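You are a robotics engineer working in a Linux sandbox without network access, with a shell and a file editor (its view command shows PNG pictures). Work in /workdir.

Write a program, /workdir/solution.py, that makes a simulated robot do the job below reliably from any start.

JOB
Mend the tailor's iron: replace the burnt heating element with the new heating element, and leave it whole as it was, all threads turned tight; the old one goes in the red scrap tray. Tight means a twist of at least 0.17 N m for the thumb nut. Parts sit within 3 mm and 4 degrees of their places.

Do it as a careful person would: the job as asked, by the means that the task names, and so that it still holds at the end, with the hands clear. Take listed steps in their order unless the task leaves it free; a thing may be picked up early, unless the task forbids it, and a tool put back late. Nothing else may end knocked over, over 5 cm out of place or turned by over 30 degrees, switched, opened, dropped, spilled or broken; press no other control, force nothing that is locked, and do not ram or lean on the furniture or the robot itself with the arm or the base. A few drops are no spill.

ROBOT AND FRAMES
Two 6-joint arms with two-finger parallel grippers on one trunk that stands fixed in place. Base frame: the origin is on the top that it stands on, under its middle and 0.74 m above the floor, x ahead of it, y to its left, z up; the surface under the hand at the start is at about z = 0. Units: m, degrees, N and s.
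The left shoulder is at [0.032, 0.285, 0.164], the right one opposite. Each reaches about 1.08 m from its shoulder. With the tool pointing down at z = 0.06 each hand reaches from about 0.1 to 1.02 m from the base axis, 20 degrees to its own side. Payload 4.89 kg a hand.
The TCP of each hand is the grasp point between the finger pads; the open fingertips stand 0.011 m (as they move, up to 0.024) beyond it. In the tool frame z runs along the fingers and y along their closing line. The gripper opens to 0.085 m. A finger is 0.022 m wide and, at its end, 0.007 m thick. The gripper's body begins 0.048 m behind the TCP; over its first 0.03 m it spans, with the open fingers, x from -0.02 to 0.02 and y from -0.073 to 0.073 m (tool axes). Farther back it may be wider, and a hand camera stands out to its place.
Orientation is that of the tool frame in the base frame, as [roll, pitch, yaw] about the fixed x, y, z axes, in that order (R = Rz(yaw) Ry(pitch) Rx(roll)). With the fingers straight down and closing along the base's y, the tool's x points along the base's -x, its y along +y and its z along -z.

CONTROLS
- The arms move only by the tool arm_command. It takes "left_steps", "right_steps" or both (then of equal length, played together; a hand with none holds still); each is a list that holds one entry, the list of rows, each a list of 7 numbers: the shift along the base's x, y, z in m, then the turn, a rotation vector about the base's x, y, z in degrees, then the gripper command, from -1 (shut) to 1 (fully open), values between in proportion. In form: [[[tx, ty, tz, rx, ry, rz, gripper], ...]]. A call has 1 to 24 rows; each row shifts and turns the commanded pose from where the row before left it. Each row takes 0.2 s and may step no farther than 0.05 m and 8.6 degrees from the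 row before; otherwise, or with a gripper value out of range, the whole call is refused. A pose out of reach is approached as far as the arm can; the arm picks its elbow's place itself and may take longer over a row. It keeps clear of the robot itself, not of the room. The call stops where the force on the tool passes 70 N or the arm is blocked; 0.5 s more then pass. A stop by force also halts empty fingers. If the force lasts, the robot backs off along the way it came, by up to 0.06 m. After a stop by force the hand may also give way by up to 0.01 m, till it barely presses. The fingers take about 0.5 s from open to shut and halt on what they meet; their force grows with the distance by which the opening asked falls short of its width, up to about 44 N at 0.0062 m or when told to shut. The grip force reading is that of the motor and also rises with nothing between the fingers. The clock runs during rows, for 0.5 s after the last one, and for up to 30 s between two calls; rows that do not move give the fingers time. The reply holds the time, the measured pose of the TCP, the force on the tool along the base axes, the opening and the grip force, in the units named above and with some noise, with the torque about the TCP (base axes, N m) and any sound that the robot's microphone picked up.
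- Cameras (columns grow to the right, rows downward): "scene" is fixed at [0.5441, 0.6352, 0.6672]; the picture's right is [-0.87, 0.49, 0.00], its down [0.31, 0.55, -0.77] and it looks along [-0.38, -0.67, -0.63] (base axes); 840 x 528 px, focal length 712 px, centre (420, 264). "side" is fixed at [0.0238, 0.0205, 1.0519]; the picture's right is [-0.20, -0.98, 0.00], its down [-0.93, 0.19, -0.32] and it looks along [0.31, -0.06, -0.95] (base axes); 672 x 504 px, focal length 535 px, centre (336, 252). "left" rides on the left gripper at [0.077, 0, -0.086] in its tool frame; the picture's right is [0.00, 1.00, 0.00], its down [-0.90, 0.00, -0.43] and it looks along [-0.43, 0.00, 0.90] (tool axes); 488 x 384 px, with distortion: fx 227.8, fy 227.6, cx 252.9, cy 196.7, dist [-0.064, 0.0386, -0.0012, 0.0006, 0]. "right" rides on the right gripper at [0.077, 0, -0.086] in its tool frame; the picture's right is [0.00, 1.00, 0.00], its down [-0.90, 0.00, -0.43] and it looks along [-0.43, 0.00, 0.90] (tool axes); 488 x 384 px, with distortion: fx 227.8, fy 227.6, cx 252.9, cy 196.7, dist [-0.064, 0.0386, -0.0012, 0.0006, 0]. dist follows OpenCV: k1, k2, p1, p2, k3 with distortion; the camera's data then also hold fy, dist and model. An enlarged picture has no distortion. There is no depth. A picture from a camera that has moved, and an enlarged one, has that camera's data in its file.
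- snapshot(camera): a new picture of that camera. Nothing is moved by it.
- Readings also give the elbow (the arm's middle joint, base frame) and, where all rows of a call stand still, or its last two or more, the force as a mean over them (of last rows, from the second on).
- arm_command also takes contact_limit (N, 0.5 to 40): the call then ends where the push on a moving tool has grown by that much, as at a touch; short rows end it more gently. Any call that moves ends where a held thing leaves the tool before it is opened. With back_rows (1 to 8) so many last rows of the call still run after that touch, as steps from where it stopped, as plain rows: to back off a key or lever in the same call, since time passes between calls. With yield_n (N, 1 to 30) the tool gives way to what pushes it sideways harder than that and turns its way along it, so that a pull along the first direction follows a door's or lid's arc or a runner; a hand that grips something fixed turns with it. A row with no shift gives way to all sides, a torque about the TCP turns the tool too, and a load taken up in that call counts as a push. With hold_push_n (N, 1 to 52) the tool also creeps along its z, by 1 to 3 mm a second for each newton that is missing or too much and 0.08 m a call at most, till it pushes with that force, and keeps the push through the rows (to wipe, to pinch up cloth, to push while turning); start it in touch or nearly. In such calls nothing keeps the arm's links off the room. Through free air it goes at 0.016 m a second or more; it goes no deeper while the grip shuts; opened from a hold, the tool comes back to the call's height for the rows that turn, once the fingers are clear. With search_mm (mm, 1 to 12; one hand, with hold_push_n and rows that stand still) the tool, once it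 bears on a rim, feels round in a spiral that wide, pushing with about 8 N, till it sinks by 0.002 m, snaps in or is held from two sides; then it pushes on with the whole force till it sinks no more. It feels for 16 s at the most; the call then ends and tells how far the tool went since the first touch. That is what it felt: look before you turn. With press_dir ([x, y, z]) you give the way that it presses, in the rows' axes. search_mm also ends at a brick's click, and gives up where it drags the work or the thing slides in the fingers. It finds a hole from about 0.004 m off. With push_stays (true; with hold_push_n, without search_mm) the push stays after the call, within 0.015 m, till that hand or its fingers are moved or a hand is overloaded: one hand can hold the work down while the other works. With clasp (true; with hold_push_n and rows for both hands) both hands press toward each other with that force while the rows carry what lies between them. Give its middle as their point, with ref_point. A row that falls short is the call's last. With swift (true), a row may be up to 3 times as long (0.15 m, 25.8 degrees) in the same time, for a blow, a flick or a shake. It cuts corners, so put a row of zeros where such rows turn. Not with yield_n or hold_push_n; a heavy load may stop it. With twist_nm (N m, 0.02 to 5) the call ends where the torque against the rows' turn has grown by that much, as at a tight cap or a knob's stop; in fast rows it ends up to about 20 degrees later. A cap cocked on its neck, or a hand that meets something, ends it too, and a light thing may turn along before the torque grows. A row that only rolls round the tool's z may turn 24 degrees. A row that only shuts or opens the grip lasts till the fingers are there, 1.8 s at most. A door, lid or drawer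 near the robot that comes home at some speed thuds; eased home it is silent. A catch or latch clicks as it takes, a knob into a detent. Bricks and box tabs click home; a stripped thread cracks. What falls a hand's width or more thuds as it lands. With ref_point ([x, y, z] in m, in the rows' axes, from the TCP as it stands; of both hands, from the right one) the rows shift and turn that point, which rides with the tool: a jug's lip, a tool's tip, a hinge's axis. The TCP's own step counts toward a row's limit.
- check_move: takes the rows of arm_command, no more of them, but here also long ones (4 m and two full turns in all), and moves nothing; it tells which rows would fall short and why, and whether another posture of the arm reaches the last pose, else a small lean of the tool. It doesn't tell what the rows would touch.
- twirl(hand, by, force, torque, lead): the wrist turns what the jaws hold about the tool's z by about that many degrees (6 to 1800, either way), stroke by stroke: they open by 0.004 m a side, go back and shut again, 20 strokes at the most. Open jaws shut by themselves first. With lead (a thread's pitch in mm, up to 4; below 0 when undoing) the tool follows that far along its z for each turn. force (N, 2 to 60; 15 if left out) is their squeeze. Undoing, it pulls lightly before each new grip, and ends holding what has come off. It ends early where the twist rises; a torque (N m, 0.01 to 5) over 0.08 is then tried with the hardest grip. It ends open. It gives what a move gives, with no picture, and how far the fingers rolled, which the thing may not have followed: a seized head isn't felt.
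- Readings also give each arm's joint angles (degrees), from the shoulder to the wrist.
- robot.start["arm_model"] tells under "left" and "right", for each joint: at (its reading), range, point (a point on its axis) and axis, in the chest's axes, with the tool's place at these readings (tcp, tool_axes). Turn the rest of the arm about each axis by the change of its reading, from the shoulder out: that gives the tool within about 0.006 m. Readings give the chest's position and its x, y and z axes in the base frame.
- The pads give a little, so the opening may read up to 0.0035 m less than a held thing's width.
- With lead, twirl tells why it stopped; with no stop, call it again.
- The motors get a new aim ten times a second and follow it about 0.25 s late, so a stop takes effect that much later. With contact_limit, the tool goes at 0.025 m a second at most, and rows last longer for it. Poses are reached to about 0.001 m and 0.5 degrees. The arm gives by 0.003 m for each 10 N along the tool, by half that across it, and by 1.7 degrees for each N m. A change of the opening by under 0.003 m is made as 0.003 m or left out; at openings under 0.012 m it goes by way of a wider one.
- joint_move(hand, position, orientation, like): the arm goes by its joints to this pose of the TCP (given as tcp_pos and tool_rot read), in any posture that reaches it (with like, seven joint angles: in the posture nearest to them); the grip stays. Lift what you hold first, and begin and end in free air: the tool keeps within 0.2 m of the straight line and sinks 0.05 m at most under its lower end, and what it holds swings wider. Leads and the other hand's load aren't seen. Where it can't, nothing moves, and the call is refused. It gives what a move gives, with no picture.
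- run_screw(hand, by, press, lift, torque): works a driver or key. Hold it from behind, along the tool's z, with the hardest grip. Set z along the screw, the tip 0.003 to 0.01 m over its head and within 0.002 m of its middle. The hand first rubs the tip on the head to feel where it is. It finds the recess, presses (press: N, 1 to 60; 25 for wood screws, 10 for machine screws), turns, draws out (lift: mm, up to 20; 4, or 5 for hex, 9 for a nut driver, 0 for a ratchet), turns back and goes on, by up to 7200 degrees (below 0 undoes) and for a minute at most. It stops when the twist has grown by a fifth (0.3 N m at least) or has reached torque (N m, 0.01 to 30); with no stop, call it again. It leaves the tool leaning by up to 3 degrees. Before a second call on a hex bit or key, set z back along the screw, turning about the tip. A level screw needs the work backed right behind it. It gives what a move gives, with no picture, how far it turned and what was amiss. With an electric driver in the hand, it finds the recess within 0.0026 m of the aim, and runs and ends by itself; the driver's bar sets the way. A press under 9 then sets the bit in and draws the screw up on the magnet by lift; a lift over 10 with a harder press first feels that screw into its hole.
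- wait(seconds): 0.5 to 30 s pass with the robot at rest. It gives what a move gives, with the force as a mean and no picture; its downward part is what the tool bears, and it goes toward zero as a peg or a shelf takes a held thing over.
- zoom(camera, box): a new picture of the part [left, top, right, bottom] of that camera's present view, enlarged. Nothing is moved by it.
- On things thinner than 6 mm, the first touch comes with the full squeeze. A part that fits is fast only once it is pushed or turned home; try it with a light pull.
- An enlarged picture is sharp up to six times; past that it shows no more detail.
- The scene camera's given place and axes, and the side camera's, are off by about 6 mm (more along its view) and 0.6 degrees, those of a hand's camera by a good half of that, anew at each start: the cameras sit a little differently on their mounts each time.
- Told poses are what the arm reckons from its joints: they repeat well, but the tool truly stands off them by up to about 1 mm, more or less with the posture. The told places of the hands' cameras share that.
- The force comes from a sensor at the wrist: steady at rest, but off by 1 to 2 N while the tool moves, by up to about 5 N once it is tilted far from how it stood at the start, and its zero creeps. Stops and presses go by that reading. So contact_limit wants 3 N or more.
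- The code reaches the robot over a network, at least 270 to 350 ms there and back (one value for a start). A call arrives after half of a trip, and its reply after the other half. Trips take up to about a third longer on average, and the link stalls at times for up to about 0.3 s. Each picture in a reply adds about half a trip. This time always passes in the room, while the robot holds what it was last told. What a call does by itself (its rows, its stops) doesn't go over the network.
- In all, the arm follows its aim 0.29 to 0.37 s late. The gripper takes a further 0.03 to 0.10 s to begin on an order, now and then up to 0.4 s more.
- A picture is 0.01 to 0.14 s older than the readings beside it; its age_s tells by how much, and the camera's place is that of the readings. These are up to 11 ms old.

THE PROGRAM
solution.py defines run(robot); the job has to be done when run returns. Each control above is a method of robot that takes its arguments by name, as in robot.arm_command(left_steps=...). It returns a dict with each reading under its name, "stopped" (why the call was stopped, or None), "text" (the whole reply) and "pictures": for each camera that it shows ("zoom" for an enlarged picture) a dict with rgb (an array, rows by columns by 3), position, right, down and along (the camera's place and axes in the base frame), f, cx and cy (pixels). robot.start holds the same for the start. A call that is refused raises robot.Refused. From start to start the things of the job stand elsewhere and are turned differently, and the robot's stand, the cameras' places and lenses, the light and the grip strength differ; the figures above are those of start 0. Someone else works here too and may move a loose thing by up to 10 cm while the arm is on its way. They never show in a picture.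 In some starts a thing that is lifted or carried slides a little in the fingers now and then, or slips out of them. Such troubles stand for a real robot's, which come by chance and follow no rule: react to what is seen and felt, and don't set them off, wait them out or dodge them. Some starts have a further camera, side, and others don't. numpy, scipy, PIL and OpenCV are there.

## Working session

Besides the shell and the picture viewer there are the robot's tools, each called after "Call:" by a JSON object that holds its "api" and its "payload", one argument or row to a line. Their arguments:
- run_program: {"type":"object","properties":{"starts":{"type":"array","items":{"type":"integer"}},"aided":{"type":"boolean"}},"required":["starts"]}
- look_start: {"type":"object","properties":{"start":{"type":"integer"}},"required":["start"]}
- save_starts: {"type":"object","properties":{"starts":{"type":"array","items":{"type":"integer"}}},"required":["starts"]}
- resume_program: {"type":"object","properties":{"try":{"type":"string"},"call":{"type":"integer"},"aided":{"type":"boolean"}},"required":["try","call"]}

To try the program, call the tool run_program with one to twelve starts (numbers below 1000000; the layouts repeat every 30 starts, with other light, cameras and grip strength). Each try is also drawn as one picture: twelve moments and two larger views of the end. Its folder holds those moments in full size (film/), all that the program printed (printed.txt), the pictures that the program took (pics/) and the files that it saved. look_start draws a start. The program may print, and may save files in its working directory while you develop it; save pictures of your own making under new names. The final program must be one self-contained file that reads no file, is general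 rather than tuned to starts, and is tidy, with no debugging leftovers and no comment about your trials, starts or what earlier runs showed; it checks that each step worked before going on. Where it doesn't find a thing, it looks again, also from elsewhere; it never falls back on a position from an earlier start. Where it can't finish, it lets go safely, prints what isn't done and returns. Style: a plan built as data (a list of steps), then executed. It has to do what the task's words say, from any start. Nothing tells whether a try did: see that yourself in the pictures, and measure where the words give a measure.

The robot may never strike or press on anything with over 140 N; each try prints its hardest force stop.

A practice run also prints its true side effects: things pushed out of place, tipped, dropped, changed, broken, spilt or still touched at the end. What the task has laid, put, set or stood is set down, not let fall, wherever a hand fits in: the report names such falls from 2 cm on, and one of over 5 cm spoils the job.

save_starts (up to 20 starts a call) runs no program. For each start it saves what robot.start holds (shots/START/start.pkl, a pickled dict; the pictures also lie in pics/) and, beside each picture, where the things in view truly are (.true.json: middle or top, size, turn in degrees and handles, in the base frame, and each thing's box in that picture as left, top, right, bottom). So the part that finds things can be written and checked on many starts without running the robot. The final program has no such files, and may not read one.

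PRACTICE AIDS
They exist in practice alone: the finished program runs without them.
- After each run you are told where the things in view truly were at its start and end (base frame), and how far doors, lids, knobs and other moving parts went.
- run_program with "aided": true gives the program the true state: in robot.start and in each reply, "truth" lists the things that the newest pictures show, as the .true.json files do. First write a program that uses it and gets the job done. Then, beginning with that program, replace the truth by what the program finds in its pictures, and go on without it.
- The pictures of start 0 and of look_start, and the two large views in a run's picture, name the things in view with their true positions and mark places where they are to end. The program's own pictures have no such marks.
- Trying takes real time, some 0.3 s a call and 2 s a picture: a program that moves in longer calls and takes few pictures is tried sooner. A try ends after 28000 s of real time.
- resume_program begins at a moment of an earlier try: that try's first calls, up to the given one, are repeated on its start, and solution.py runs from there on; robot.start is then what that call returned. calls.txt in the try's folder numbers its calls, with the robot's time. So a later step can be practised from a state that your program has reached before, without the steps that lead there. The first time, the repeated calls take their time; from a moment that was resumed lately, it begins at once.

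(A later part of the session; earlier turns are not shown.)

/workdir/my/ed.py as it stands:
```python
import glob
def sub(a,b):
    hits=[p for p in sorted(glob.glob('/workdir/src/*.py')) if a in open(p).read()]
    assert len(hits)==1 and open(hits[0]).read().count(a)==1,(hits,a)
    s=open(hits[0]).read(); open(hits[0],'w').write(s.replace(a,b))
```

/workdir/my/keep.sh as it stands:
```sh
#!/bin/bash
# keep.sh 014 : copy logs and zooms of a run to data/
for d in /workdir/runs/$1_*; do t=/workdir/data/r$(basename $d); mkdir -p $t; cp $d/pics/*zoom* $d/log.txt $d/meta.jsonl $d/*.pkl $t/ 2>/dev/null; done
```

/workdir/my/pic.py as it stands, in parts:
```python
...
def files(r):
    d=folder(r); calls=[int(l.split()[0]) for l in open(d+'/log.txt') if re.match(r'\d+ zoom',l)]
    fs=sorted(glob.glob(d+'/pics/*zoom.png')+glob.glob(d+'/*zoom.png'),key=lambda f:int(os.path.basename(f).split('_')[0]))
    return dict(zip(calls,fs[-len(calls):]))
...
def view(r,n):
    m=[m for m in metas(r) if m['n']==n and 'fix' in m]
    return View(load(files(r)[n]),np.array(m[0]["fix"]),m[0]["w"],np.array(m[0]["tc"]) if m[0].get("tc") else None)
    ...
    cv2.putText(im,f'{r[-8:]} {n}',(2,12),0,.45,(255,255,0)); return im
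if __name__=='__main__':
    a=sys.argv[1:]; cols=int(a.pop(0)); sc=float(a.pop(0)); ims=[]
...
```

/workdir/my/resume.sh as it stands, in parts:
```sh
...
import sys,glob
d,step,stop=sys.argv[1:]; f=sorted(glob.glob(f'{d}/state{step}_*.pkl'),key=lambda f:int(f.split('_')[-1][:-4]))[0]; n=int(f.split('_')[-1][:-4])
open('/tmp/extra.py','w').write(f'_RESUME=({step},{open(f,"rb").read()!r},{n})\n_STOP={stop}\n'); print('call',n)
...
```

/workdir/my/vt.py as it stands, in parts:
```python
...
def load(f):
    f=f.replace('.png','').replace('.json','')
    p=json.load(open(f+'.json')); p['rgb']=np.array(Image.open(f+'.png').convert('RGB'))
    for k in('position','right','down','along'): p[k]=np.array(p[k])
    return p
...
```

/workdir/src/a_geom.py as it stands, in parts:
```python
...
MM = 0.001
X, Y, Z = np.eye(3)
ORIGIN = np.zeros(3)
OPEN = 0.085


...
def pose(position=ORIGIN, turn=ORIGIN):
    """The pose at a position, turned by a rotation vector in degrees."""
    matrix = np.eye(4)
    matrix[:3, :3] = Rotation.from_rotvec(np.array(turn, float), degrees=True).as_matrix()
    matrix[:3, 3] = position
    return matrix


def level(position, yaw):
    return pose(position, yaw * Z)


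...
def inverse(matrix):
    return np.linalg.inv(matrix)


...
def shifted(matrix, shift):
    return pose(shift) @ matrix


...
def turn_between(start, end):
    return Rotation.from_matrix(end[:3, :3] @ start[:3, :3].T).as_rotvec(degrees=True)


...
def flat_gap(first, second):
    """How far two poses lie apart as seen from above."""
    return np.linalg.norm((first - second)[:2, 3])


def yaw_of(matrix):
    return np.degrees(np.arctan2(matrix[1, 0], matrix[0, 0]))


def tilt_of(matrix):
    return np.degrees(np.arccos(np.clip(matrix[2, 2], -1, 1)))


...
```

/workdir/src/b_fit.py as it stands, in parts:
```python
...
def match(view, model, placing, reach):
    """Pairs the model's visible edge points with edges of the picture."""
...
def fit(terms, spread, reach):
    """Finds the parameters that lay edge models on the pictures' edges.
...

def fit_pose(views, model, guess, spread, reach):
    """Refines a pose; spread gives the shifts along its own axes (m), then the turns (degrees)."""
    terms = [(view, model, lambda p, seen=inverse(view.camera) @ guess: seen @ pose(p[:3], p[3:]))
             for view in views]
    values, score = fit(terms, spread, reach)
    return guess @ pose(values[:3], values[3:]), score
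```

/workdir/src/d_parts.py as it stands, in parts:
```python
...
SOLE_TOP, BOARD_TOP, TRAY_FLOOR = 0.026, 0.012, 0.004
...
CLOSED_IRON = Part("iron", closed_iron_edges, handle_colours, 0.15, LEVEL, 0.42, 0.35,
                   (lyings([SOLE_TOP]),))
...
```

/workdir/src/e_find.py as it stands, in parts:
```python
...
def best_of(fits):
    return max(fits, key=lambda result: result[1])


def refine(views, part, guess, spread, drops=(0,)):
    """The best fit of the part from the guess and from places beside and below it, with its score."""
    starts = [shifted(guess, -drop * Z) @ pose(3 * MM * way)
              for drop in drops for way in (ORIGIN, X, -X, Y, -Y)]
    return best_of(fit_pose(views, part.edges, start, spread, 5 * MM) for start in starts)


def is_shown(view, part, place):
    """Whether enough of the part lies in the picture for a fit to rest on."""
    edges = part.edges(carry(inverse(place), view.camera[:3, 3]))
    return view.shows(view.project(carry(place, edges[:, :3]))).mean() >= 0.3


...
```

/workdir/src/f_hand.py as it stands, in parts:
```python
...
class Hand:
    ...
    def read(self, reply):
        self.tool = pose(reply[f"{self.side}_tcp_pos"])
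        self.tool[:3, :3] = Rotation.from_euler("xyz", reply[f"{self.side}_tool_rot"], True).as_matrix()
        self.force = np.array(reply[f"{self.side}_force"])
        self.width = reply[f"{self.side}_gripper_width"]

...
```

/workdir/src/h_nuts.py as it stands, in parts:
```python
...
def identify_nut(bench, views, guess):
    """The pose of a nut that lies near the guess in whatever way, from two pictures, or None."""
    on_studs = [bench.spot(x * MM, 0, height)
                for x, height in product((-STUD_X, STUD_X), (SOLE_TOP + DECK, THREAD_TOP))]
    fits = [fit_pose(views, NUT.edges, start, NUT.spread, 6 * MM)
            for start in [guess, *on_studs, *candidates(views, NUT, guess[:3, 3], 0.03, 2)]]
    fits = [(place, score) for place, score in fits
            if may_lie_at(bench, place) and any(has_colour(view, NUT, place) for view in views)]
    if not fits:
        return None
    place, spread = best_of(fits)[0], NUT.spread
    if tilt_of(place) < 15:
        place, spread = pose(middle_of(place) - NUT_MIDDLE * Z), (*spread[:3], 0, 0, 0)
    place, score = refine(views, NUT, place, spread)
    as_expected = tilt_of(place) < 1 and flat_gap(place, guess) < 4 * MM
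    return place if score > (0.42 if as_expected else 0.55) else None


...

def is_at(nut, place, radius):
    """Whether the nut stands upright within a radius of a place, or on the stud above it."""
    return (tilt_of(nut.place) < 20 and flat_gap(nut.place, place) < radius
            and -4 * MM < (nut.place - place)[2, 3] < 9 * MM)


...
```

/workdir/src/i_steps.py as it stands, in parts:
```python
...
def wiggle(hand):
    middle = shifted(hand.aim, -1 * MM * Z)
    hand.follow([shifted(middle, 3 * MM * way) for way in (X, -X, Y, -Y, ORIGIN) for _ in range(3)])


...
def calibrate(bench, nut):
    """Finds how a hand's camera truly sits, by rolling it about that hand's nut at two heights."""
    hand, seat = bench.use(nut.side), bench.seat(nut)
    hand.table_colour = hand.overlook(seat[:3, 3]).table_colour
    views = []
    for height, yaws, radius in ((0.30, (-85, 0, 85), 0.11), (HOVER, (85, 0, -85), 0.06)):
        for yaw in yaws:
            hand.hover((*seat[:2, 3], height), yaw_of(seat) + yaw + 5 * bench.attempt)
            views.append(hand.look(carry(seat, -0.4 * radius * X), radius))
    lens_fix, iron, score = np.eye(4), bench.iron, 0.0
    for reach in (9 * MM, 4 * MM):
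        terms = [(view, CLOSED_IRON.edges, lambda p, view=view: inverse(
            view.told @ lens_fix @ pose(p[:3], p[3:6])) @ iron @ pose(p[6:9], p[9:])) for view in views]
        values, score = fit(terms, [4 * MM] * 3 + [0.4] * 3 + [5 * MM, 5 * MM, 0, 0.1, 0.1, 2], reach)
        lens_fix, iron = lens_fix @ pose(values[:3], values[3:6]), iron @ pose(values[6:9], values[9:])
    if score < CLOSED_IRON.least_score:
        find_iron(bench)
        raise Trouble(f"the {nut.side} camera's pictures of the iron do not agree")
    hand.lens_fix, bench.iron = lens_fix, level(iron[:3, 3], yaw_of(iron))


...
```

Call:
{"api": "run_program", "payload": {
  "starts": [27,9,10,11,12,14,15,17,18,19,20,24],
  "aided": true
}}

```text
start 27: the program ran to its end; ended at 95 s after 39 calls; force stops 0; side effects: none; picture: runs/030_start27/film.png
truly, at the start (base frame, m): new heating element middle [0.391, -0.31, 0.026], turned 78.0 degrees; iron hood middle [0.29, -0.026, 0.076], turned -90.0 degrees; thumb nut middle [0.29, 0.076, 0.071], turned -90.0 degrees; thumb nut middle [0.29, -0.112, 0.071], turned -90.0 degrees; red scrap tray inside top [0.355, 0.245, 0.004], turned -90.0 degrees; leaflet middle [0.596, -0.133, 0.133], turned -85.0 degrees; scrap tray middle [0.355, 0.245, 0.014], turned -90.0 degrees; iron soleplate middle [0.29, -0.035, 0.043], turned -90.0 degrees; element rest middle [0.33, -0.29, 0.007], turned -90.0 degrees
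truly, at the end (base frame, m): new heating element middle [0.391, -0.31, 0.026], turned 78.0 degrees; iron hood middle [0.29, -0.026, 0.076], turned -90.0 degrees; thumb nut middle [0.29, 0.076, 0.071], turned -90.0 degrees; thumb nut middle [0.29, -0.112, 0.071], turned -90.0 degrees; red scrap tray inside top [0.355, 0.245, 0.004], turned -90.0 degrees; scrap tray middle [0.355, 0.245, 0.014], turned -90.0 degrees; element rest middle [0.33, -0.29, 0.007], turned -90.0 degrees; iron soleplate middle [0.29, -0.035, 0.043], turned -90.0 degrees
The iron is mended.
calls 39 time 94.6 MB 177

start 9: the program ran to its end; ended at 96 s after 39 calls; force stops 0; side effects: none; picture: runs/030_start9/film.png
truly, at the start (base frame, m): new heating element middle [0.321, -0.43, 0.021], turned -50.0 degrees; iron hood middle [0.29, -0.076, 0.076], turned -90.0 degrees; thumb nut middle [0.29, 0.026, 0.071], turned -90.0 degrees; thumb nut middle [0.29, -0.162, 0.071], turned -90.0 degrees; red scrap tray inside top [0.355, 0.195, 0.004], turned -90.0 degrees; leaflet middle [0.563, -0.222, 0.133], turned -93.0 degrees; scrap tray middle [0.355, 0.195, 0.014], turned -90.0 degrees; element rest middle [0.33, -0.34, 0.007], turned -90.0 degrees
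truly, at the end (base frame, m): new heating element middle [0.321, -0.43, 0.021], turned -50.0 degrees; iron hood middle [0.29, -0.076, 0.076], turned -90.0 degrees; thumb nut middle [0.29, 0.026, 0.071], turned -90.0 degrees; thumb nut middle [0.29, -0.162, 0.071], turned -90.0 degrees; red scrap tray inside top [0.355, 0.195, 0.004], turned -90.0 degrees; scrap tray middle [0.355, 0.195, 0.014], turned -90.0 degrees; leaflet middle [0.563, -0.222, 0.133], turned -93.0 degrees; element rest middle [0.33, -0.34, 0.007], turned -90.0 degrees; iron soleplate middle [0.29, -0.085, 0.043], turned -90.0 degrees
The iron is mended.
calls 39 time 95.5 MB 177

start 10: the program ran to its end; ended at 94 s after 39 calls; force stops 0; side effects: none; picture: runs/030_start10/film.png
truly, at the start (base frame, m): new heating element middle [0.296, -0.321, 0.022], turned -40.0 degrees; iron hood middle [0.29, 0.024, 0.076], turned -90.0 degrees; thumb nut middle [0.29, 0.126, 0.071], turned -90.0 degrees; thumb nut middle [0.29, -0.062, 0.071], turned -90.0 degrees; red scrap tray inside top [0.355, 0.295, 0.004], turned -90.0 degrees; leaflet middle [0.547, -0.108, 0.133], turned -94.0 degrees; element rest middle [0.33, -0.24, 0.007], turned -90.0 degrees; scrap tray middle [0.355, 0.295, 0.014], turned -90.0 degrees
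truly, at the end (base frame, m): new heating element middle [0.296, -0.321, 0.022], turned -40.0 degrees; iron hood middle [0.29, 0.024, 0.076], turned -90.0 degrees; thumb nut middle [0.29, 0.126, 0.071], turned -90.0 degrees; thumb nut middle [0.29, -0.062, 0.071], turned -90.0 degrees; red scrap tray inside top [0.355, 0.295, 0.004], turned -90.0 degrees; scrap tray middle [0.355, 0.295, 0.014], turned -90.0 degrees
The iron is mended.
calls 39 time 93.1 MB 171

start 11: the program ran to its end; ended at 94 s after 39 calls; force stops 0; side effects: none; picture: runs/030_start11/film.png
truly, at the start (base frame, m): new heating element middle [0.36, -0.276, 0.024], turned -145.0 degrees; iron hood middle [0.29, 0.024, 0.076], turned -90.0 degrees; thumb nut middle [0.29, 0.126, 0.071], turned -90.0 degrees; thumb nut middle [0.29, -0.062, 0.071], turned -90.0 degrees; red scrap tray inside top [0.355, 0.295, 0.004], turned -90.0 degrees; leaflet middle [0.606, -0.019, 0.133], turned -89.0 degrees; element rest middle [0.33, -0.24, 0.007], turned -90.0 degrees; scrap tray middle [0.355, 0.295, 0.014], turned -90.0 degrees; iron soleplate middle [0.29, 0.015, 0.043], turned -90.0 degrees
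truly, at the end (base frame, m): new heating element middle [0.36, -0.276, 0.024], turned -145.0 degrees; iron hood middle [0.29, 0.024, 0.076], turned -90.0 degrees; thumb nut middle [0.29, 0.126, 0.071], turned -90.0 degrees; thumb nut middle [0.29, -0.062, 0.071], turned -90.0 degrees; red scrap tray inside top [0.355, 0.295, 0.004], turned -90.0 degrees; scrap tray middle [0.355, 0.295, 0.014], turned -90.0 degrees
The iron is mended.
calls 39 time 93.0 MB 177

start 12: the program ran to its end; ended at 96 s after 40 calls; force stops 0; side effects: none; picture: runs/030_start12/film.png
truly, at the start (base frame, m): new heating element middle [0.309, -0.185, 0.026], turned 24.0 degrees; iron hood middle [0.29, 0.074, 0.076], turned -90.0 degrees; thumb nut middle [0.29, 0.176, 0.071], turned -90.0 degrees; thumb nut middle [0.29, -0.012, 0.071], turned -90.0 degrees; red scrap tray inside top [0.355, 0.345, 0.004], turned -90.0 degrees; leaflet middle [0.611, -0.01, 0.133], turned -89.0 degrees; scrap tray middle [0.355, 0.345, 0.014], turned -90.0 degrees; valve weight middle [0.345, 0.67, 0.027], turned -90.0 degrees; element rest middle [0.33, -0.19, 0.007], turned -90.0 degrees; iron soleplate middle [0.29, 0.065, 0.043], turned -90.0 degrees
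truly, at the end (base frame, m): new heating element middle [0.309, -0.185, 0.026], turned 24.0 degrees; iron hood middle [0.29, 0.074, 0.076], turned -90.0 degrees; thumb nut middle [0.29, 0.176, 0.071], turned -90.0 degrees; thumb nut middle [0.29, -0.012, 0.071], turned -90.0 degrees; red scrap tray inside top [0.355, 0.345, 0.004], turned -90.0 degrees; scrap tray middle [0.355, 0.345, 0.014], turned -90.0 degrees
The iron is mended.
calls 40 time 95.4 MB 171

start 14: the program ran to its end; ended at 95 s after 39 calls; force stops 0; side effects: none; picture: runs/030_start14/film.png
truly, at the start (base frame, m): new heating element middle [0.262, -0.304, 0.026], turned -26.0 degrees; iron hood middle [0.29, -0.026, 0.076], turned -90.0 degrees; thumb nut middle [0.29, 0.076, 0.071], turned -90.0 degrees; thumb nut middle [0.29, -0.112, 0.071], turned -90.0 degrees; red scrap tray inside top [0.355, 0.245, 0.004], turned -90.0 degrees; leaflet middle [0.543, -0.131, 0.133], turned -81.0 degrees; scrap tray middle [0.355, 0.245, 0.014], turned -90.0 degrees; element rest middle [0.33, -0.29, 0.007], turned -90.0 degrees; iron soleplate middle [0.29, -0.035, 0.043], turned -90.0 degrees
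truly, at the end (base frame, m): new heating element middle [0.262, -0.304, 0.026], turned -26.0 degrees; iron hood middle [0.29, -0.026, 0.076], turned -90.0 degrees; thumb nut middle [0.29, 0.076, 0.071], turned -90.0 degrees; thumb nut middle [0.29, -0.112, 0.071], turned -90.0 degrees; red scrap tray inside top [0.355, 0.245, 0.004], turned -90.0 degrees; scrap tray middle [0.355, 0.245, 0.014], turned -90.0 degrees; element rest middle [0.33, -0.29, 0.007], turned -90.0 degrees
The iron is mended.
calls 39 time 94.5 MB 177

start 15: the program ran to its end; ended at 95 s after 39 calls; force stops 0; side effects: none; picture: runs/030_start15/film.png
truly, at the start (base frame, m): new heating element middle [0.378, -0.364, 0.022], turned -78.0 degrees; iron hood middle [0.29, -0.026, 0.076], turned -90.0 degrees; thumb nut middle [0.29, 0.076, 0.071], turned -90.0 degrees; thumb nut middle [0.29, -0.112, 0.071], turned -90.0 degrees; red scrap tray inside top [0.355, 0.245, 0.004], turned -90.0 degrees; leaflet middle [0.579, -0.113, 0.133], turned -93.0 degrees; element rest middle [0.33, -0.29, 0.007], turned -90.0 degrees; scrap tray middle [0.355, 0.245, 0.014], turned -90.0 degrees
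truly, at the end (base frame, m): new heating element middle [0.378, -0.364, 0.022], turned -78.0 degrees; iron hood middle [0.29, -0.026, 0.076], turned -90.0 degrees; thumb nut middle [0.29, 0.076, 0.071], turned -90.0 degrees; thumb nut middle [0.29, -0.112, 0.071], turned -90.0 degrees; red scrap tray inside top [0.355, 0.245, 0.004], turned -90.0 degrees; scrap tray middle [0.355, 0.245, 0.014], turned -90.0 degrees; element rest middle [0.33, -0.29, 0.007], turned -90.0 degrees; iron soleplate middle [0.29, -0.035, 0.043], turned -90.0 degrees
The iron is mended.
calls 39 time 94.5 MB 177

start 17: the program ran to its end; ended at 97 s after 39 calls; force stops 0; side effects: none; picture: runs/030_start17/film.png
truly, at the start (base frame, m): new heating element middle [0.362, -0.333, 0.022], turned -119.0 degrees; iron hood middle [0.29, 0.024, 0.076], turned -90.0 degrees; thumb nut middle [0.29, 0.126, 0.071], turned -90.0 degrees; thumb nut middle [0.29, -0.062, 0.071], turned -90.0 degrees; red scrap tray inside top [0.355, 0.295, 0.004], turned -90.0 degrees; leaflet middle [0.613, -0.018, 0.133], turned -89.0 degrees; element rest middle [0.33, -0.24, 0.007], turned -90.0 degrees; iron soleplate middle [0.29, 0.015, 0.043], turned -90.0 degrees; scrap tray middle [0.355, 0.295, 0.014], turned -90.0 degrees
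truly, at the end (base frame, m): new heating element middle [0.362, -0.333, 0.022], turned -119.0 degrees; iron hood middle [0.29, 0.024, 0.076], turned -90.0 degrees; thumb nut middle [0.29, 0.126, 0.071], turned -90.0 degrees; thumb nut middle [0.29, -0.062, 0.071], turned -90.0 degrees; red scrap tray inside top [0.355, 0.295, 0.004], turned -90.0 degrees; scrap tray middle [0.355, 0.295, 0.014], turned -90.0 degrees
The iron is mended.
calls 39 time 96.5 MB 170

start 18: the program ran to its end; ended at 92 s after 39 calls; force stops 0; side effects: none; picture: runs/030_start18/film.png
truly, at the start (base frame, m): new heating element middle [0.35, -0.331, 0.026], turned -44.0 degrees; iron hood middle [0.29, -0.026, 0.076], turned -90.0 degrees; thumb nut middle [0.29, 0.076, 0.071], turned -90.0 degrees; thumb nut middle [0.29, -0.112, 0.071], turned -90.0 degrees; red scrap tray inside top [0.355, 0.245, 0.004], turned -90.0 degrees; leaflet middle [0.598, -0.098, 0.133], turned -92.0 degrees; scrap tray middle [0.355, 0.245, 0.014], turned -90.0 degrees; element rest middle [0.33, -0.29, 0.007], turned -90.0 degrees
truly, at the end (base frame, m): new heating element middle [0.35, -0.331, 0.026], turned -44.0 degrees; iron hood middle [0.29, -0.026, 0.076], turned -90.0 degrees; thumb nut middle [0.29, 0.076, 0.071], turned -90.0 degrees; thumb nut middle [0.29, -0.112, 0.071], turned -90.0 degrees; red scrap tray inside top [0.355, 0.245, 0.004], turned -90.0 degrees; scrap tray middle [0.355, 0.245, 0.014], turned -90.0 degrees; element rest middle [0.33, -0.29, 0.007], turned -90.0 degrees
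The iron is mended.
calls 39 time 91.0 MB 177

start 19: the program ran to its end; ended at 94 s after 39 calls; force stops 0; side effects: none; picture: runs/030_start19/film.png
truly, at the start (base frame, m): new heating element middle [0.284, -0.3, 0.025], turned 138.0 degrees; iron hood middle [0.29, 0.024, 0.076], turned -90.0 degrees; thumb nut middle [0.29, 0.126, 0.071], turned -90.0 degrees; thumb nut middle [0.29, -0.062, 0.071], turned -90.0 degrees; red scrap tray inside top [0.355, 0.295, 0.004], turned -90.0 degrees; leaflet middle [0.573, -0.033, 0.133], turned -96.0 degrees; element rest middle [0.33, -0.24, 0.007], turned -90.0 degrees; scrap tray middle [0.355, 0.295, 0.014], turned -90.0 degrees; iron soleplate middle [0.29, 0.015, 0.043], turned -90.0 degrees
truly, at the end (base frame, m): new heating element middle [0.284, -0.3, 0.025], turned 138.0 degrees; iron hood middle [0.29, 0.024, 0.076], turned -90.0 degrees; thumb nut middle [0.29, 0.126, 0.071], turned -90.0 degrees; thumb nut middle [0.29, -0.062, 0.071], turned -90.0 degrees; red scrap tray inside top [0.355, 0.295, 0.004], turned -90.0 degrees; scrap tray middle [0.355, 0.295, 0.014], turned -90.0 degrees
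The iron is mended.
calls 39 time 93.6 MB 171

start 20: the program ran to its end; ended at 92 s after 39 calls; force stops 0; side effects: none; picture: runs/030_start20/film.png
truly, at the start (base frame, m): new heating element middle [0.294, -0.355, 0.02], turned -52.0 degrees; iron hood middle [0.24, 0.024, 0.076], turned -90.0 degrees; thumb nut middle [0.24, 0.126, 0.071], turned -90.0 degrees; thumb nut middle [0.24, -0.062, 0.071], turned -90.0 degrees; red scrap tray inside top [0.305, 0.295, 0.004], turned -90.0 degrees; leaflet middle [0.531, -0.091, 0.133], turned -90.0 degrees; scrap tray middle [0.305, 0.295, 0.014], turned -90.0 degrees; element rest middle [0.28, -0.24, 0.007], turned -90.0 degrees
truly, at the end (base frame, m): new heating element middle [0.294, -0.355, 0.02], turned -52.0 degrees; iron hood middle [0.24, 0.024, 0.076], turned -90.0 degrees; thumb nut middle [0.24, 0.126, 0.071], turned -90.0 degrees; thumb nut middle [0.24, -0.062, 0.071], turned -90.0 degrees; red scrap tray inside top [0.305, 0.295, 0.004], turned -90.0 degrees; scrap tray middle [0.305, 0.295, 0.014], turned -90.0 degrees
The iron is mended.
calls 39 time 91.6 MB 177

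start 24: the program ran to its end; ended at 97 s after 39 calls; force stops 0; side effects: none; picture: runs/030_start24/film.png
truly, at the start (base frame, m): new heating element middle [0.326, -0.316, 0.022], turned 13.0 degrees; iron hood middle [0.24, 0.024, 0.076], turned -90.0 degrees; thumb nut middle [0.24, 0.126, 0.071], turned -90.0 degrees; thumb nut middle [0.24, -0.062, 0.071], turned -90.0 degrees; red scrap tray inside top [0.305, 0.295, 0.004], turned -90.0 degrees; leaflet middle [0.553, -0.009, 0.133], turned -90.0 degrees; element rest middle [0.28, -0.24, 0.007], turned -90.0 degrees; scrap tray middle [0.305, 0.295, 0.014], turned -90.0 degrees
truly, at the end (base frame, m): new heating element middle [0.326, -0.316, 0.022], turned 13.0 degrees; iron hood middle [0.24, 0.024, 0.076], turned -90.0 degrees; thumb nut middle [0.24, 0.126, 0.071], turned -90.0 degrees; thumb nut middle [0.24, -0.062, 0.071], turned -90.0 degrees; red scrap tray inside top [0.305, 0.295, 0.004], turned -90.0 degrees; scrap tray middle [0.305, 0.295, 0.014], turned -90.0 degrees; leaflet middle [0.553, -0.009, 0.133], turned -90.0 degrees
The iron is mended.
calls 39 time 96.0 MB 177
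```

```bash
cd /workdir; my/keep.sh 030; for d in runs/030_*; do echo $d; grep -E "# fix|refine iron|!!!|locate_tray" $d/log.txt; done
```

```text
runs/030_start10
   # refine iron [295.3, 32.2, 25.5] y-89.7 t0.2 s0.55 guess [295.5, 31.6, 25.8] y-89.5 t0.1
   # fix [ 0.18 -1.76  3.8 ] [ 0.11 -0.38 -0.1 ] [289.2, 32.6, 26.0] y-89.7 t0.0
   # fix [ 0.85 -0.41 -6.67] [ 0.45 -0.16  0.04] [290.4, 31.6, 26.0] y-89.7 t0.0
   # locate_tray [356.3, 294.1, 0.0] y180.0 t0.0
runs/030_start11
   # refine iron [291.0, 31.7, 26.3] y-90.2 t0.2 s0.52 guess [290.9, 32.0, 26.1] y-90.4 t0.1
   # fix [-6.02 -3.34  1.38] [-0.2   0.16  0.14] [291.2, 31.4, 26.0] y-90.2 t0.0
   # fix [ 2.53  2.19 -1.28] [ 0.28 -0.17 -0.13] [291.4, 32.2, 26.0] y-90.0 t0.0
   # locate_tray [357.2, 295.9, 0.0] y180.0 t0.0
runs/030_start12
   # refine iron [286.9, 83.0, 26.1] y-89.8 t0.1 s0.54 guess [286.9, 83.0, 26.0] y-89.8 t0.1
   # fix [ 3.94  0.59 -1.4 ] [0.47 0.27 0.05] [289.1, 83.7, 26.0] y-89.5 t0.0
   # fix [-0.86  3.04 -5.26] [-0.15  0.08  0.05] [289.4, 82.7, 26.0] y-90.0 t0.0
   # locate_tray [355.3, 346.4, 0.0] y180.0 t0.0
runs/030_start14
   # refine iron [293.9, -16.0, 27.7] y-90.2 t0.3 s0.65 guess [293.9, -16.1, 27.0] y-90.2 t0.1
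   # fix [5.01 1.91 6.16] [-0.02  0.36  0.17] [290.7, -16.5, 26.0] y-89.9 t0.0
   # fix [-0.14 -1.46  1.25] [ 0.36 -0.25 -0.13] [289.7, -17.5, 26.0] y-90.3 t0.0
   # locate_tray [356.9, 244.4, 0.0] y180.0 t0.0
runs/030_start15
   # refine iron [292.6, -17.3, 27.8] y-90.1 t0.2 s0.56 guess [292.7, -17.4, 27.0] y-90.1 t0.1
   # fix [-3.3   0.22 -3.75] [ 0.   -0.25  0.16] [290.2, -18.3, 26.0] y-90.4 t0.0
   # fix [0.45 0.51 2.03] [ 0.62 -0.13 -0.05] [289.4, -18.4, 26.0] y-90.2 t0.0
   # locate_tray [355.9, 244.4, 0.0] y180.0 t0.0
runs/030_start17
   # refine iron [295.1, 29.6, 27.0] y-89.7 t0.2 s0.56 guess [295.1, 29.6, 26.6] y-89.7 t0.1
   # fix [-8.    2.9  -0.94] [0.2  0.14 0.12] [295.8, 27.8, 26.0] y-90.0 t0.0
   # fix [ 3.57  1.17 -2.18] [ 0.57  0.14 -0.02] [293.4, 33.1, 26.0] y-90.0 t0.0
   # locate_tray [358.2, 296.9, 0.0] y180.0 t0.0
runs/030_start18
   # refine iron [294.5, -14.1, 27.0] y-89.7 t0.2 s0.58 guess [294.8, -15.0, 26.8] y-89.5 t0.1
   # fix [ 1.83  1.6  -2.59] [-0.12  0.04  0.06] [291.1, -18.1, 26.0] y-90.1 t0.0
   # fix [-2.89 -0.59 -1.42] [ 0.25 -0.04  0.06] [292.1, -17.0, 26.0] y-90.0 t0.0
   # locate_tray [358.4, 246.1, 0.0] y180.0 t0.0
runs/030_start19
   # refine iron [289.5, 30.7, 28.8] y-89.7 t0.2 s0.65 guess [289.7, 30.6, 27.6] y-89.6 t0.1
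   # fix [ 2.95 -2.07 -4.19] [ 0.05  0.16 -0.09] [290.0, 31.7, 26.0] y-90.0 t0.0
   # fix [-1.27 -0.85  2.98] [0.15 0.22 0.23] [289.6, 31.6, 26.0] y-89.9 t0.0
   # locate_tray [355.4, 295.4, 0.0] y180.0 t0.0
runs/030_start20
   # refine iron [241.2, 35.1, 29.4] y-89.5 t0.1 s0.53 guess [241.2, 34.9, 27.8] y-89.5 t0.0
   # fix [1.13 0.48 2.63] [-0.07 -0.38 -0.19] [238.2, 31.5, 26.0] y-90.1 t0.0
   # fix [-2.28  0.19 -0.  ] [ 0.24 -0.29 -0.08] [239.6, 31.3, 26.0] y-90.0 t0.0
   # locate_tray [305.5, 295.7, 0.0] y180.0 t0.0
runs/030_start24
   # refine iron [236.2, 32.4, 26.8] y-89.5 t0.0 s0.46 guess [236.4, 32.5, 26.5] y-89.6 t0.0
   # fix [-1.33  1.58 -7.83] [0.22 0.23 0.06] [239.6, 33.3, 26.0] y-89.8 t0.0
   # fix [-3.89 -0.82 10.3 ] [-0.11  0.47  0.2 ] [240.1, 32.9, 26.0] y-89.9 t0.0
   # locate_tray [306.3, 297.6, 0.0] y0.5 t0.0
runs/030_start27
   # refine iron [291.8, -12.4, 27.3] y-91.4 t0.0 s0.46 guess [292.0, -12.6, 26.7] y-91.3 t0.0
   # fix [-2.77 -3.48  6.44] [ 0.41 -0.51 -0.18] [293.5, -21.5, 26.0] y-89.9 t0.0
   # fix [-1.75 -4.07  5.5 ] [ 0.1  -0.12 -0.22] [289.5, -18.8, 26.0] y-89.9 t0.0
   # locate_tray [354.9, 245.0, 0.0] y0.0 t0.0
runs/030_start9
   # refine iron [290.5, -70.4, 24.9] y-89.8 t0.3 s0.63 guess [290.4, -70.7, 25.3] y-89.8 t0.1
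   # fix [ 0.76 -1.28  0.38] [-0.03  0.2  -0.03] [291.2, -68.4, 26.0] y-90.0 t0.0
   # fix [ 3.42  2.24 -0.76] [ 0.21 -0.05 -0.06] [291.0, -68.0, 26.0] y-89.8 t0.0
   # locate_tray [356.7, 195.0, 0.0] y0.5 t0.0
```

```bash
cd /workdir; cat > my/cal2.py <<'E'
import sys; sys.path.insert(0,'/workdir/my')
from pic import *
import pickle,time
HOODS={0:(.24,-.026),1:(.29,.074),2:(.29,-.076),3:(.29,.074),4:(.29,-.076),5:(.24,.024),6:(.29,-.076),7:(.29,.024),8:(.29,.024),9:(.29,-.076),10:(.29,.024),11:(.29,.024),12:(.29,.074),13:(.24,-.026),14:(.29,-.026),15:(.29,-.026),16:(.29,.024),17:(.29,.024),18:(.29,-.026),19:(.29,.024),20:(.24,.024),21:(.24,.024),22:(.29,.024),23:(.24,.024),24:(.24,.024),25:(.29,.024),26:(.29,.024),27:(.29,-.026),28:(.29,-.126),29:(.29,-.076)}
def sets(pattern='/workdir/data/r030_*'):
    for d in sorted(glob.glob(pattern)):
        s=int(d.split('start')[1]); h=HOODS[s%30]; truth=level((h[0],h[1]+.008,SOLE_TOP),-90)
        sec={}; cur=None
        for l in open(d+'/log.txt'):
            if l.startswith('====='): cur=int(l.split()[1]); sec[cur]=[]
            elif re.match(r'\d+ zoom',l): sec[cur].append(int(l.split()[0]))
        for step,side in((2,'right'),(3,'left')):
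            st=pickle.load(open(glob.glob(f'{d}/state{step}_*.pkl')[0],'rb'))
            yield d,s,side,sec[step],st['b']['iron'],truth
def cal(views,iron,reaches=(9*MM,4*MM),lens_fix=np.eye(4),model=None):
    for reach in reaches:
        terms=[(view,model or CLOSED_IRON.edges,lambda p,view=view: inverse(view.told@lens_fix@pose(p[:3],p[3:6]))@iron@pose(p[6:9],p[9:])) for view in views]
        values,score=fit(terms,[4*MM]*3+[0.4]*3+[5*MM,5*MM,0,0.1,0.1,2],reach)
        lens_fix,iron=lens_fix@pose(values[:3],values[3:6]),iron@pose(values[6:9],values[9:])
    return lens_fix,iron,score
def rep(r,truth): return f'fix {np.round(r[0][:3,3]*1e3,1)} {np.round(turn_between(np.eye(4),r[0]),2)} err {np.round((r[1]-truth)[:2,3]*1e3,1)} {yaw_of(r[1])+90:.1f} s{r[2]:.2f}'
if __name__=='__main__':
    for d,s,side,ns,guess,truth in sets():
        vs=[view(d,n) for n in ns[-6:]]; t=time.time()
        a=cal(vs,guess); t=time.time()-t; b=cal(vs,truth,(9*MM,4*MM,4*MM))
        print(s,side[0],rep(a,truth),' | ',rep(b,truth),f'{t:.1f}s',flush=True)
E
python3 my/cal2.py
```

```text
10 r fix [ 0.2 -1.8  3.8] [ 0.11 -0.38 -0.1 ] err [-0.8  0.6] 0.3 s0.82  |  fix [ 0.1 -1.7  3.8] [ 0.11 -0.37 -0.11] err [-0.7  0.6] 0.3 s0.82 0.5s
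10 l fix [ 0.8 -0.4 -6.7] [ 0.45 -0.16  0.04] err [ 0.4 -0.4] 0.3 s0.87  |  fix [ 1.1 -0.4 -6.7] [ 0.46 -0.24  0.19] err [ 0.2 -0.4] 0.1 s0.87 0.6s
11 r fix [-6.  -3.3  1.4] [-0.2   0.16  0.14] err [ 1.2 -0.6] -0.2 s0.89  |  fix [-6.1 -3.3  1.4] [-0.19  0.18  0.11] err [ 1.1 -0.6] -0.2 s0.89 0.5s
11 l fix [ 2.5  2.2 -1.3] [ 0.28 -0.17 -0.13] err [1.4 0.2] -0.0 s0.85  |  fix [ 2.5  2.2 -1.3] [ 0.28 -0.17 -0.14] err [1.4 0.2] -0.0 s0.86 0.6s
12 r fix [ 3.9  0.6 -1.4] [0.47 0.27 0.05] err [-0.9  1.7] 0.5 s0.89  |  fix [ 4.   0.6 -1.4] [0.47 0.25 0.09] err [-0.8  1.7] 0.4 s0.89 0.5s
12 l fix [-0.9  3.  -5.3] [-0.15  0.08  0.05] err [-0.6  0.7] -0.0 s0.87  |  fix [-0.8  3.1 -5.3] [-0.15  0.08  0.06] err [-0.6  0.7] -0.0 s0.87 0.6s
14 r fix [5.  1.9 6.2] [-0.02  0.36  0.17] err [0.7 1.5] 0.1 s0.85  |  fix [5.  1.9 6.2] [-0.02  0.38  0.14] err [0.7 1.5] 0.1 s0.85 0.6s
14 l fix [-0.1 -1.5  1.2] [ 0.36 -0.25 -0.13] err [-0.3  0.5] -0.3 s0.88  |  fix [-0.1 -1.4  1.2] [ 0.36 -0.26 -0.12] err [-0.3  0.5] -0.3 s0.87 0.6s
15 r fix [-3.3  0.2 -3.7] [ 0.   -0.25  0.16] err [ 0.2 -0.3] -0.4 s0.89  |  fix [-3.2  0.2 -3.8] [ 0.   -0.28  0.22] err [ 0.3 -0.3] -0.4 s0.89 0.5s
15 l fix [0.4 0.5 2. ] [ 0.62 -0.13 -0.05] err [-0.6 -0.4] -0.2 s0.87  |  fix [0.4 0.5 2. ] [ 0.63 -0.13 -0.05] err [-0.6 -0.4] -0.2 s0.88 0.5s
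17 r fix [-8.   2.9 -0.9] [0.2  0.14 0.12] err [ 5.8 -4.2] -0.0 s0.52  |  fix [-2.6 -2.  -3.7] [0.25 0.17 0.16] err [-0.4  0.8] 0.0 s0.84 0.5s
17 l fix [ 3.6  1.2 -2.2] [ 0.57  0.14 -0.02] err [3.4 1.1] 0.0 s0.49  |  fix [ 2.5 -3.1 -2.7] [0.35 0.03 0.06] err [-0.2 -0.1] 0.3 s0.82 0.6s
18 r fix [ 1.8  1.6 -2.6] [-0.12  0.04  0.06] err [ 1.1 -0.1] -0.1 s0.88  |  fix [ 1.8  1.6 -2.6] [-0.12  0.05  0.04] err [ 1.1 -0.1] -0.1 s0.89 0.5s
18 l fix [-2.9 -0.6 -1.4] [ 0.25 -0.04  0.06] err [2.1 1. ] 0.0 s0.63  |  fix [-2.9 -0.5 -1.4] [ 0.26 -0.04  0.08] err [2.1 1. ] -0.0 s0.63 0.5s
19 r fix [ 2.9 -2.1 -4.2] [ 0.05  0.16 -0.09] err [ 0.  -0.3] -0.0 s0.86  |  fix [ 2.9 -2.  -4.2] [ 0.05  0.17 -0.12] err [ 0.  -0.4] -0.0 s0.85 0.5s
19 l fix [-1.3 -0.9  3. ] [0.15 0.22 0.23] err [-0.4 -0.4] 0.1 s0.90  |  fix [-1.2 -0.8  3. ] [0.15 0.2  0.27] err [-0.5 -0.4] 0.1 s0.90 0.5s
20 r fix [1.1 0.5 2.6] [-0.07 -0.38 -0.19] err [-1.8 -0.5] -0.1 s0.85  |  fix [1.1 0.5 2.6] [-0.07 -0.38 -0.18] err [-1.8 -0.5] -0.1 s0.85 0.5s
20 l fix [-2.3  0.2 -0. ] [ 0.24 -0.29 -0.08] err [-0.4 -0.7] -0.0 s0.84  |  fix [-2.3  0.2 -0. ] [ 0.24 -0.29 -0.1 ] err [-0.4 -0.7] -0.0 s0.84 0.6s
24 r fix [-1.3  1.6 -7.8] [0.22 0.23 0.06] err [-0.4  1.3] 0.2 s0.87  |  fix [-1.3  1.6 -7.8] [0.22 0.21 0.11] err [-0.3  1.3] 0.2 s0.87 0.5s
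24 l fix [-3.9 -0.8 10.3] [-0.11  0.47  0.2 ] err [0.1 0.9] 0.1 s0.83  |  fix [-3.9 -0.8 10.3] [-0.11  0.48  0.17] err [0.1 0.9] 0.1 s0.83 0.5s
27 r fix [-2.8 -3.5  6.4] [ 0.41 -0.51 -0.18] err [ 3.5 -3.5] 0.1 s0.47  |  fix [-5.3 -2.7  8. ] [ 0.4  -0.41 -0.18] err [ 4.7 -5.4] -0.1 s0.50 0.5s
27 l fix [-1.7 -4.1  5.5] [ 0.1  -0.12 -0.22] err [-0.5 -0.8] 0.1 s0.85  |  fix [-1.8 -4.1  5.5] [ 0.1  -0.11 -0.24] err [-0.5 -0.8] 0.1 s0.85 0.6s
9 r fix [ 0.8 -1.3  0.4] [-0.03  0.2  -0.03] err [ 1.2 -0.4] 0.0 s0.86  |  fix [ 0.7 -1.3  0.4] [-0.03  0.21 -0.06] err [ 1.1 -0.4] 0.1 s0.86 0.5s
9 l fix [ 3.4  2.2 -0.8] [ 0.21 -0.05 -0.06] err [1. 0.] 0.2 s0.89  |  fix [ 3.4  2.2 -0.8] [ 0.21 -0.05 -0.05] err [1. 0.] 0.2 s0.88 0.6s
```

```bash
cd /workdir; cat > /tmp/t.py <<'E'
import sys; sys.path.insert(0,'/workdir/my')
from cal2 import *
ways=(ORIGIN,X,-X,Y,-Y)
rng=np.random.default_rng(0)
for d,s,side,ns,guess,truth in sets():
    vs=[view(d,n) for n in ns[-6:]]; t=time.time()
    res=[cal(vs,guess@pose(5*MM*a),(9*MM,),pose(5*MM*b)) for a in ways for b in ways]
    sc=np.array([r[2] for r in res]); b=res[sc.argmax()]
    b=cal(vs,b[1],(4*MM,4*MM),b[0])
    print(s,side[0],rep(b,truth),'good starts',(sc>sc.max()-.06).sum(),f'best1 {sc.max():.2f} {time.time()-t:.1f}s',flush=True)
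E
python3 /tmp/t.py
```

```text
10 r fix [ 0.1 -1.7  3.8] [ 0.12 -0.36 -0.13] err [-0.7  0.6] 0.3 s0.82 good starts 10 best1 0.82 6.3s
10 l fix [ 1.1 -0.4 -6.7] [ 0.46 -0.23  0.16] err [ 0.3 -0.4] 0.2 s0.87 good starts 7 best1 0.87 7.4s
11 r fix [-6.1 -3.3  1.4] [-0.19  0.17  0.12] err [ 1.2 -0.6] -0.2 s0.89 good starts 15 best1 0.89 7.6s
11 l fix [ 2.6  2.2 -1.3] [ 0.28 -0.19 -0.09] err [1.3 0.2] -0.1 s0.86 good starts 22 best1 0.85 8.3s
12 r fix [ 3.9  0.6 -1.4] [0.47 0.27 0.06] err [-0.8  1.7] 0.5 s0.89 good starts 14 best1 0.89 7.2s
12 l fix [-0.8  3.1 -5.3] [-0.15  0.08  0.05] err [-0.6  0.7] -0.0 s0.87 good starts 18 best1 0.87 8.3s
14 r fix [5.  1.9 6.2] [-0.02  0.36  0.18] err [0.8 1.5] 0.1 s0.85 good starts 21 best1 0.84 7.7s
14 l fix [-0.1 -1.4  1.2] [ 0.36 -0.28 -0.07] err [-0.3  0.5] -0.4 s0.87 good starts 14 best1 0.88 7.9s
15 r fix [-3.2  0.2 -3.8] [ 0.   -0.27  0.2 ] err [ 0.3 -0.3] -0.4 s0.89 good starts 14 best1 0.89 7.7s
15 l fix [0.5 0.5 2. ] [ 0.63 -0.13 -0.04] err [-0.6 -0.4] -0.2 s0.88 good starts 17 best1 0.87 7.7s
17 r fix [-2.6 -2.  -3.7] [0.25 0.17 0.15] err [-0.4  0.8] 0.0 s0.84 good starts 5 best1 0.85 7.5s
17 l fix [ 2.4 -3.1 -2.7] [0.34 0.05 0.  ] err [-0.1 -0.1] 0.4 s0.82 good starts 7 best1 0.82 7.8s
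18 r fix [ 1.8  1.6 -2.6] [-0.12  0.03  0.07] err [ 1.2 -0.1] -0.1 s0.88 good starts 18 best1 0.89 7.5s
18 l fix [-4.4 -1.9 -2.3] [ 0.26 -0.07  0.11] err [ 0.4 -0.4] -0.2 s0.88 good starts 9 best1 0.88 8.2s
19 r fix [ 2.9 -2.  -4.2] [ 0.05  0.18 -0.13] err [-0.  -0.4] 0.0 s0.86 good starts 12 best1 0.86 7.9s
19 l fix [-1.3 -0.8  3. ] [0.15 0.25 0.18] err [-0.3 -0.4] 0.2 s0.90 good starts 21 best1 0.90 7.9s
20 r fix [1.2 0.5 2.6] [-0.07 -0.4  -0.15] err [-1.7 -0.5] -0.2 s0.85 good starts 22 best1 0.85 7.5s
20 l fix [-2.3  0.2 -0. ] [ 0.24 -0.3  -0.08] err [-0.4 -0.7] -0.0 s0.84 good starts 17 best1 0.85 8.1s
24 r fix [-1.4  1.6 -7.8] [0.22 0.26 0.  ] err [-0.5  1.3] 0.3 s0.87 good starts 16 best1 0.87 7.7s
24 l fix [-4.  -0.8 10.3] [-0.11  0.5   0.12] err [0.2 0.9] 0.2 s0.83 good starts 22 best1 0.83 8.2s
27 r fix [-0.5 -7.   5.4] [ 0.58 -0.26 -0.18] err [-1.4 -0.7] 0.0 s0.80 good starts 4 best1 0.79 7.4s
27 l fix [-1.8 -4.1  5.5] [ 0.1  -0.1  -0.27] err [-0.4 -0.8] 0.1 s0.85 good starts 11 best1 0.85 8.3s
9 r fix [ 0.7 -1.3  0.4] [-0.03  0.21 -0.06] err [ 1.1 -0.4] 0.1 s0.86 good starts 18 best1 0.86 7.9s
9 l fix [ 3.4  2.2 -0.8] [ 0.21 -0.04 -0.07] err [1.1 0. ] 0.2 s0.88 good starts 18 best1 0.89 8.3s
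```

```bash
cd /workdir; python3 - <<'E'
import sys; sys.path.insert(0,'/workdir/my')
from ed import sub
sub('''    lens_fix, iron, score = np.eye(4), bench.iron, 0.0
    for reach in (9 * MM, 4 * MM):
        terms = [(view, CLOSED_IRON.edges, lambda p, view=view: inverse(
            view.told @ lens_fix @ pose(p[:3], p[3:6])) @ iron @ pose(p[6:9], p[9:])) for view in views]
        values, score = fit(terms, [4 * MM] * 3 + [0.4] * 3 + [5 * MM, 5 * MM, 0, 0.1, 0.1, 2], reach)
        lens_fix, iron = lens_fix @ pose(values[:3], values[3:6]), iron @ pose(values[6:9], values[9:])
    if score < CLOSED_IRON.least_score:
''','''    lens_fix, iron = np.eye(4), bench.iron
    for stride, reach in ((5 * MM, 9 * MM), (4 * MM, 9 * MM), (0.5 * MM, 4 * MM)):
        (lens_fix, iron), score = best_of(
            fit_lens(views, lens_fix @ pose(stride * first), iron @ pose(stride * second), reach)
            for first, second in product(AROUND, repeat=2))
    if score < 0.74 - 0.02 * bench.attempt:
''')
sub('''def fit_pose(views, model, guess, spread, reach):''','''def fit_pose(views, model, guess, spread, reach):''')
sub('''def is_shown(view, part, place):''','''def fit_lens(views, lens_fix, iron, reach):
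    """Refines, both at once, how a camera sits off its told place and where the closed iron stands."""
    def seen_in(view, values):
        camera = view.told @ lens_fix @ pose(values[:3], values[3:6])
        return inverse(camera) @ iron @ pose(values[6:9], values[9:])

    terms = [(view, CLOSED_IRON.edges, partial(seen_in, view)) for view in views]
    values, score = fit(terms, [4 * MM] * 3 + [0.4] * 3 + [5 * MM, 5 * MM, 0, 0.1, 0.1, 2], reach)
    return (lens_fix @ pose(values[:3], values[3:6]), iron @ pose(values[6:9], values[9:])), score


def is_shown(view, part, place):''')
sub("ORIGIN = np.zeros(3)\n","ORIGIN = np.zeros(3)\nAROUND = (X, -X, Y, -Y, ORIGIN)\n")
sub('''    starts = [shifted(guess, -drop * Z) @ pose(3 * MM * way)
              for drop in drops for way in (ORIGIN, X, -X, Y, -Y)]''','''    starts = [shifted(guess, -drop * Z) @ pose(3 * MM * way) for drop, way in product(drops, AROUND)]''')
sub("for way in (X, -X, Y, -Y, ORIGIN) for _ in range(3)])","for way in AROUND for _ in range(3)])")
sub('''def is_at(nut, place, radius):
    """Whether the nut stands upright within a radius of a place, or on the stud above it."""
    return (tilt_of(nut.place) < 20 and flat_gap(nut.place, place) < radius
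''','''def is_at(nut, place):
    """Whether the nut stands upright at a place, or on the stud above it."""
    return (tilt_of(nut.place) < 20 and flat_gap(nut.place, place) < 7 * MM
''')
import re,glob
for f in glob.glob('/workdir/src/*.py'):
    s=open(f).read(); t=re.sub(r'(is_at\(nut, [\w.()]+), \d \* MM\)',r'\1)',s)
    if t!=s: open(f,'w').write(t)
sub("flat_gap(place, guess) < 4 * MM","flat_gap(place, guess) < 5 * MM")
E
grep -n "is_at(" src/*.py
cat > /tmp/t.py <<'E'
import sys; sys.path.insert(0,'/workdir/my')
from cal2 import *
rng=np.random.default_rng(0)
for d,s,side,ns,guess,truth in sets():
    if s not in (17,27,10,24): continue
    vs=[view(d,n) for n in ns[-6:]]
    for k in range(2):
        t=time.time(); lens_fix,iron=(np.eye(4),guess) if k==0 else (pose(rng.normal(0,3*MM,3)),guess@pose(rng.normal(0,3*MM,3)*(X+Y)))
        out=[]
        for stride, reach in ((5 * MM, 9 * MM), (4 * MM, 9 * MM), (0.5 * MM, 4 * MM)):
            (lens_fix, iron), score = best_of(fit_lens(vs, lens_fix @ pose(stride * first), iron @ pose(stride * second), reach) for first, second in product(AROUND, repeat=2)); out.append(round(score,2))
        print(s,side[0],rep((lens_fix,iron,score),truth),out,f'{time.time()-t:.1f}s',flush=True)
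E
python3 /tmp/t.py
```

```text
src/h_nuts.py:124:def is_at(nut, place):
src/h_nuts.py:247:        if is_at(nut, nut.home):
src/h_nuts.py:249:        if is_at(nut, bench.seat(nut)):
src/i_steps.py:215:    if not is_at(nut, bench.seat(nut)):
src/i_steps.py:219:    if not is_at(nut, bench.seat(nut)):
10 r fix [ 0.  -1.7  3.8] [ 0.12 -0.34 -0.17] err [-0.8  0.6] 0.4 s0.82 [0.82, 0.82, 0.82] 21.7s
10 r fix [-0.1 -1.7  3.8] [ 0.11 -0.3  -0.27] err [-1.   0.6] 0.5 s0.82 [0.82, 0.82, 0.82] 20.7s
10 l fix [ 1.1 -0.4 -6.7] [ 0.46 -0.22  0.15] err [ 0.3 -0.4] 0.2 s0.87 [0.87, 0.87, 0.87] 21.6s
10 l fix [ 1.2 -0.4 -6.7] [ 0.46 -0.26  0.23] err [ 0.1 -0.4] 0.1 s0.88 [0.87, 0.87, 0.88] 22.2s
17 r fix [-2.6 -2.  -3.7] [0.25 0.18 0.14] err [-0.5  0.8] 0.1 s0.84 [0.85, 0.84, 0.84] 21.5s
17 r fix [-2.7 -2.  -3.7] [0.25 0.22 0.05] err [-0.6  0.8] 0.2 s0.84 [0.85, 0.84, 0.84] 20.3s
17 l fix [ 2.5 -3.1 -2.7] [0.34 0.03 0.05] err [-0.1 -0.1] 0.3 s0.82 [0.82, 0.82, 0.82] 20.1s
17 l fix [ 2.6 -3.1 -2.7] [0.34 0.01 0.1 ] err [-0.2 -0.1] 0.3 s0.82 [0.82, 0.82, 0.82] 21.5s
24 r fix [-1.5  1.6 -7.8] [ 0.22  0.28 -0.04] err [-0.5  1.3] 0.3 s0.87 [0.87, 0.87, 0.87] 19.6s
24 r fix [-1.4  1.6 -7.8] [0.22 0.25 0.03] err [-0.4  1.3] 0.2 s0.87 [0.87, 0.87, 0.87] 19.5s
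24 l fix [-4.1 -0.8 10.3] [-0.11  0.54  0.04] err [0.4 0.9] 0.3 s0.83 [0.83, 0.83, 0.83] 21.1s
24 l fix [-4.1 -0.8 10.3] [-0.11  0.52  0.09] err [0.3 0.9] 0.2 s0.83 [0.83, 0.83, 0.83] 21.3s
27 r fix [-0.5 -7.   5.4] [ 0.57 -0.25 -0.18] err [-1.4 -0.7] 0.0 s0.80 [0.79, 0.79, 0.8] 19.0s
27 r fix [-0.7 -7.   5.4] [ 0.58 -0.2  -0.29] err [-1.6 -0.7] 0.1 s0.80 [0.79, 0.79, 0.8] 19.5s
27 l fix [-1.8 -4.1  5.5] [ 0.1  -0.12 -0.22] err [-0.5 -0.8] 0.1 s0.85 [0.85, 0.85, 0.85] 20.5s
27 l fix [-1.7 -4.1  5.5] [ 0.1  -0.14 -0.17] err [-0.6 -0.8] 0.0 s0.85 [0.85, 0.85, 0.85] 20.1s
```

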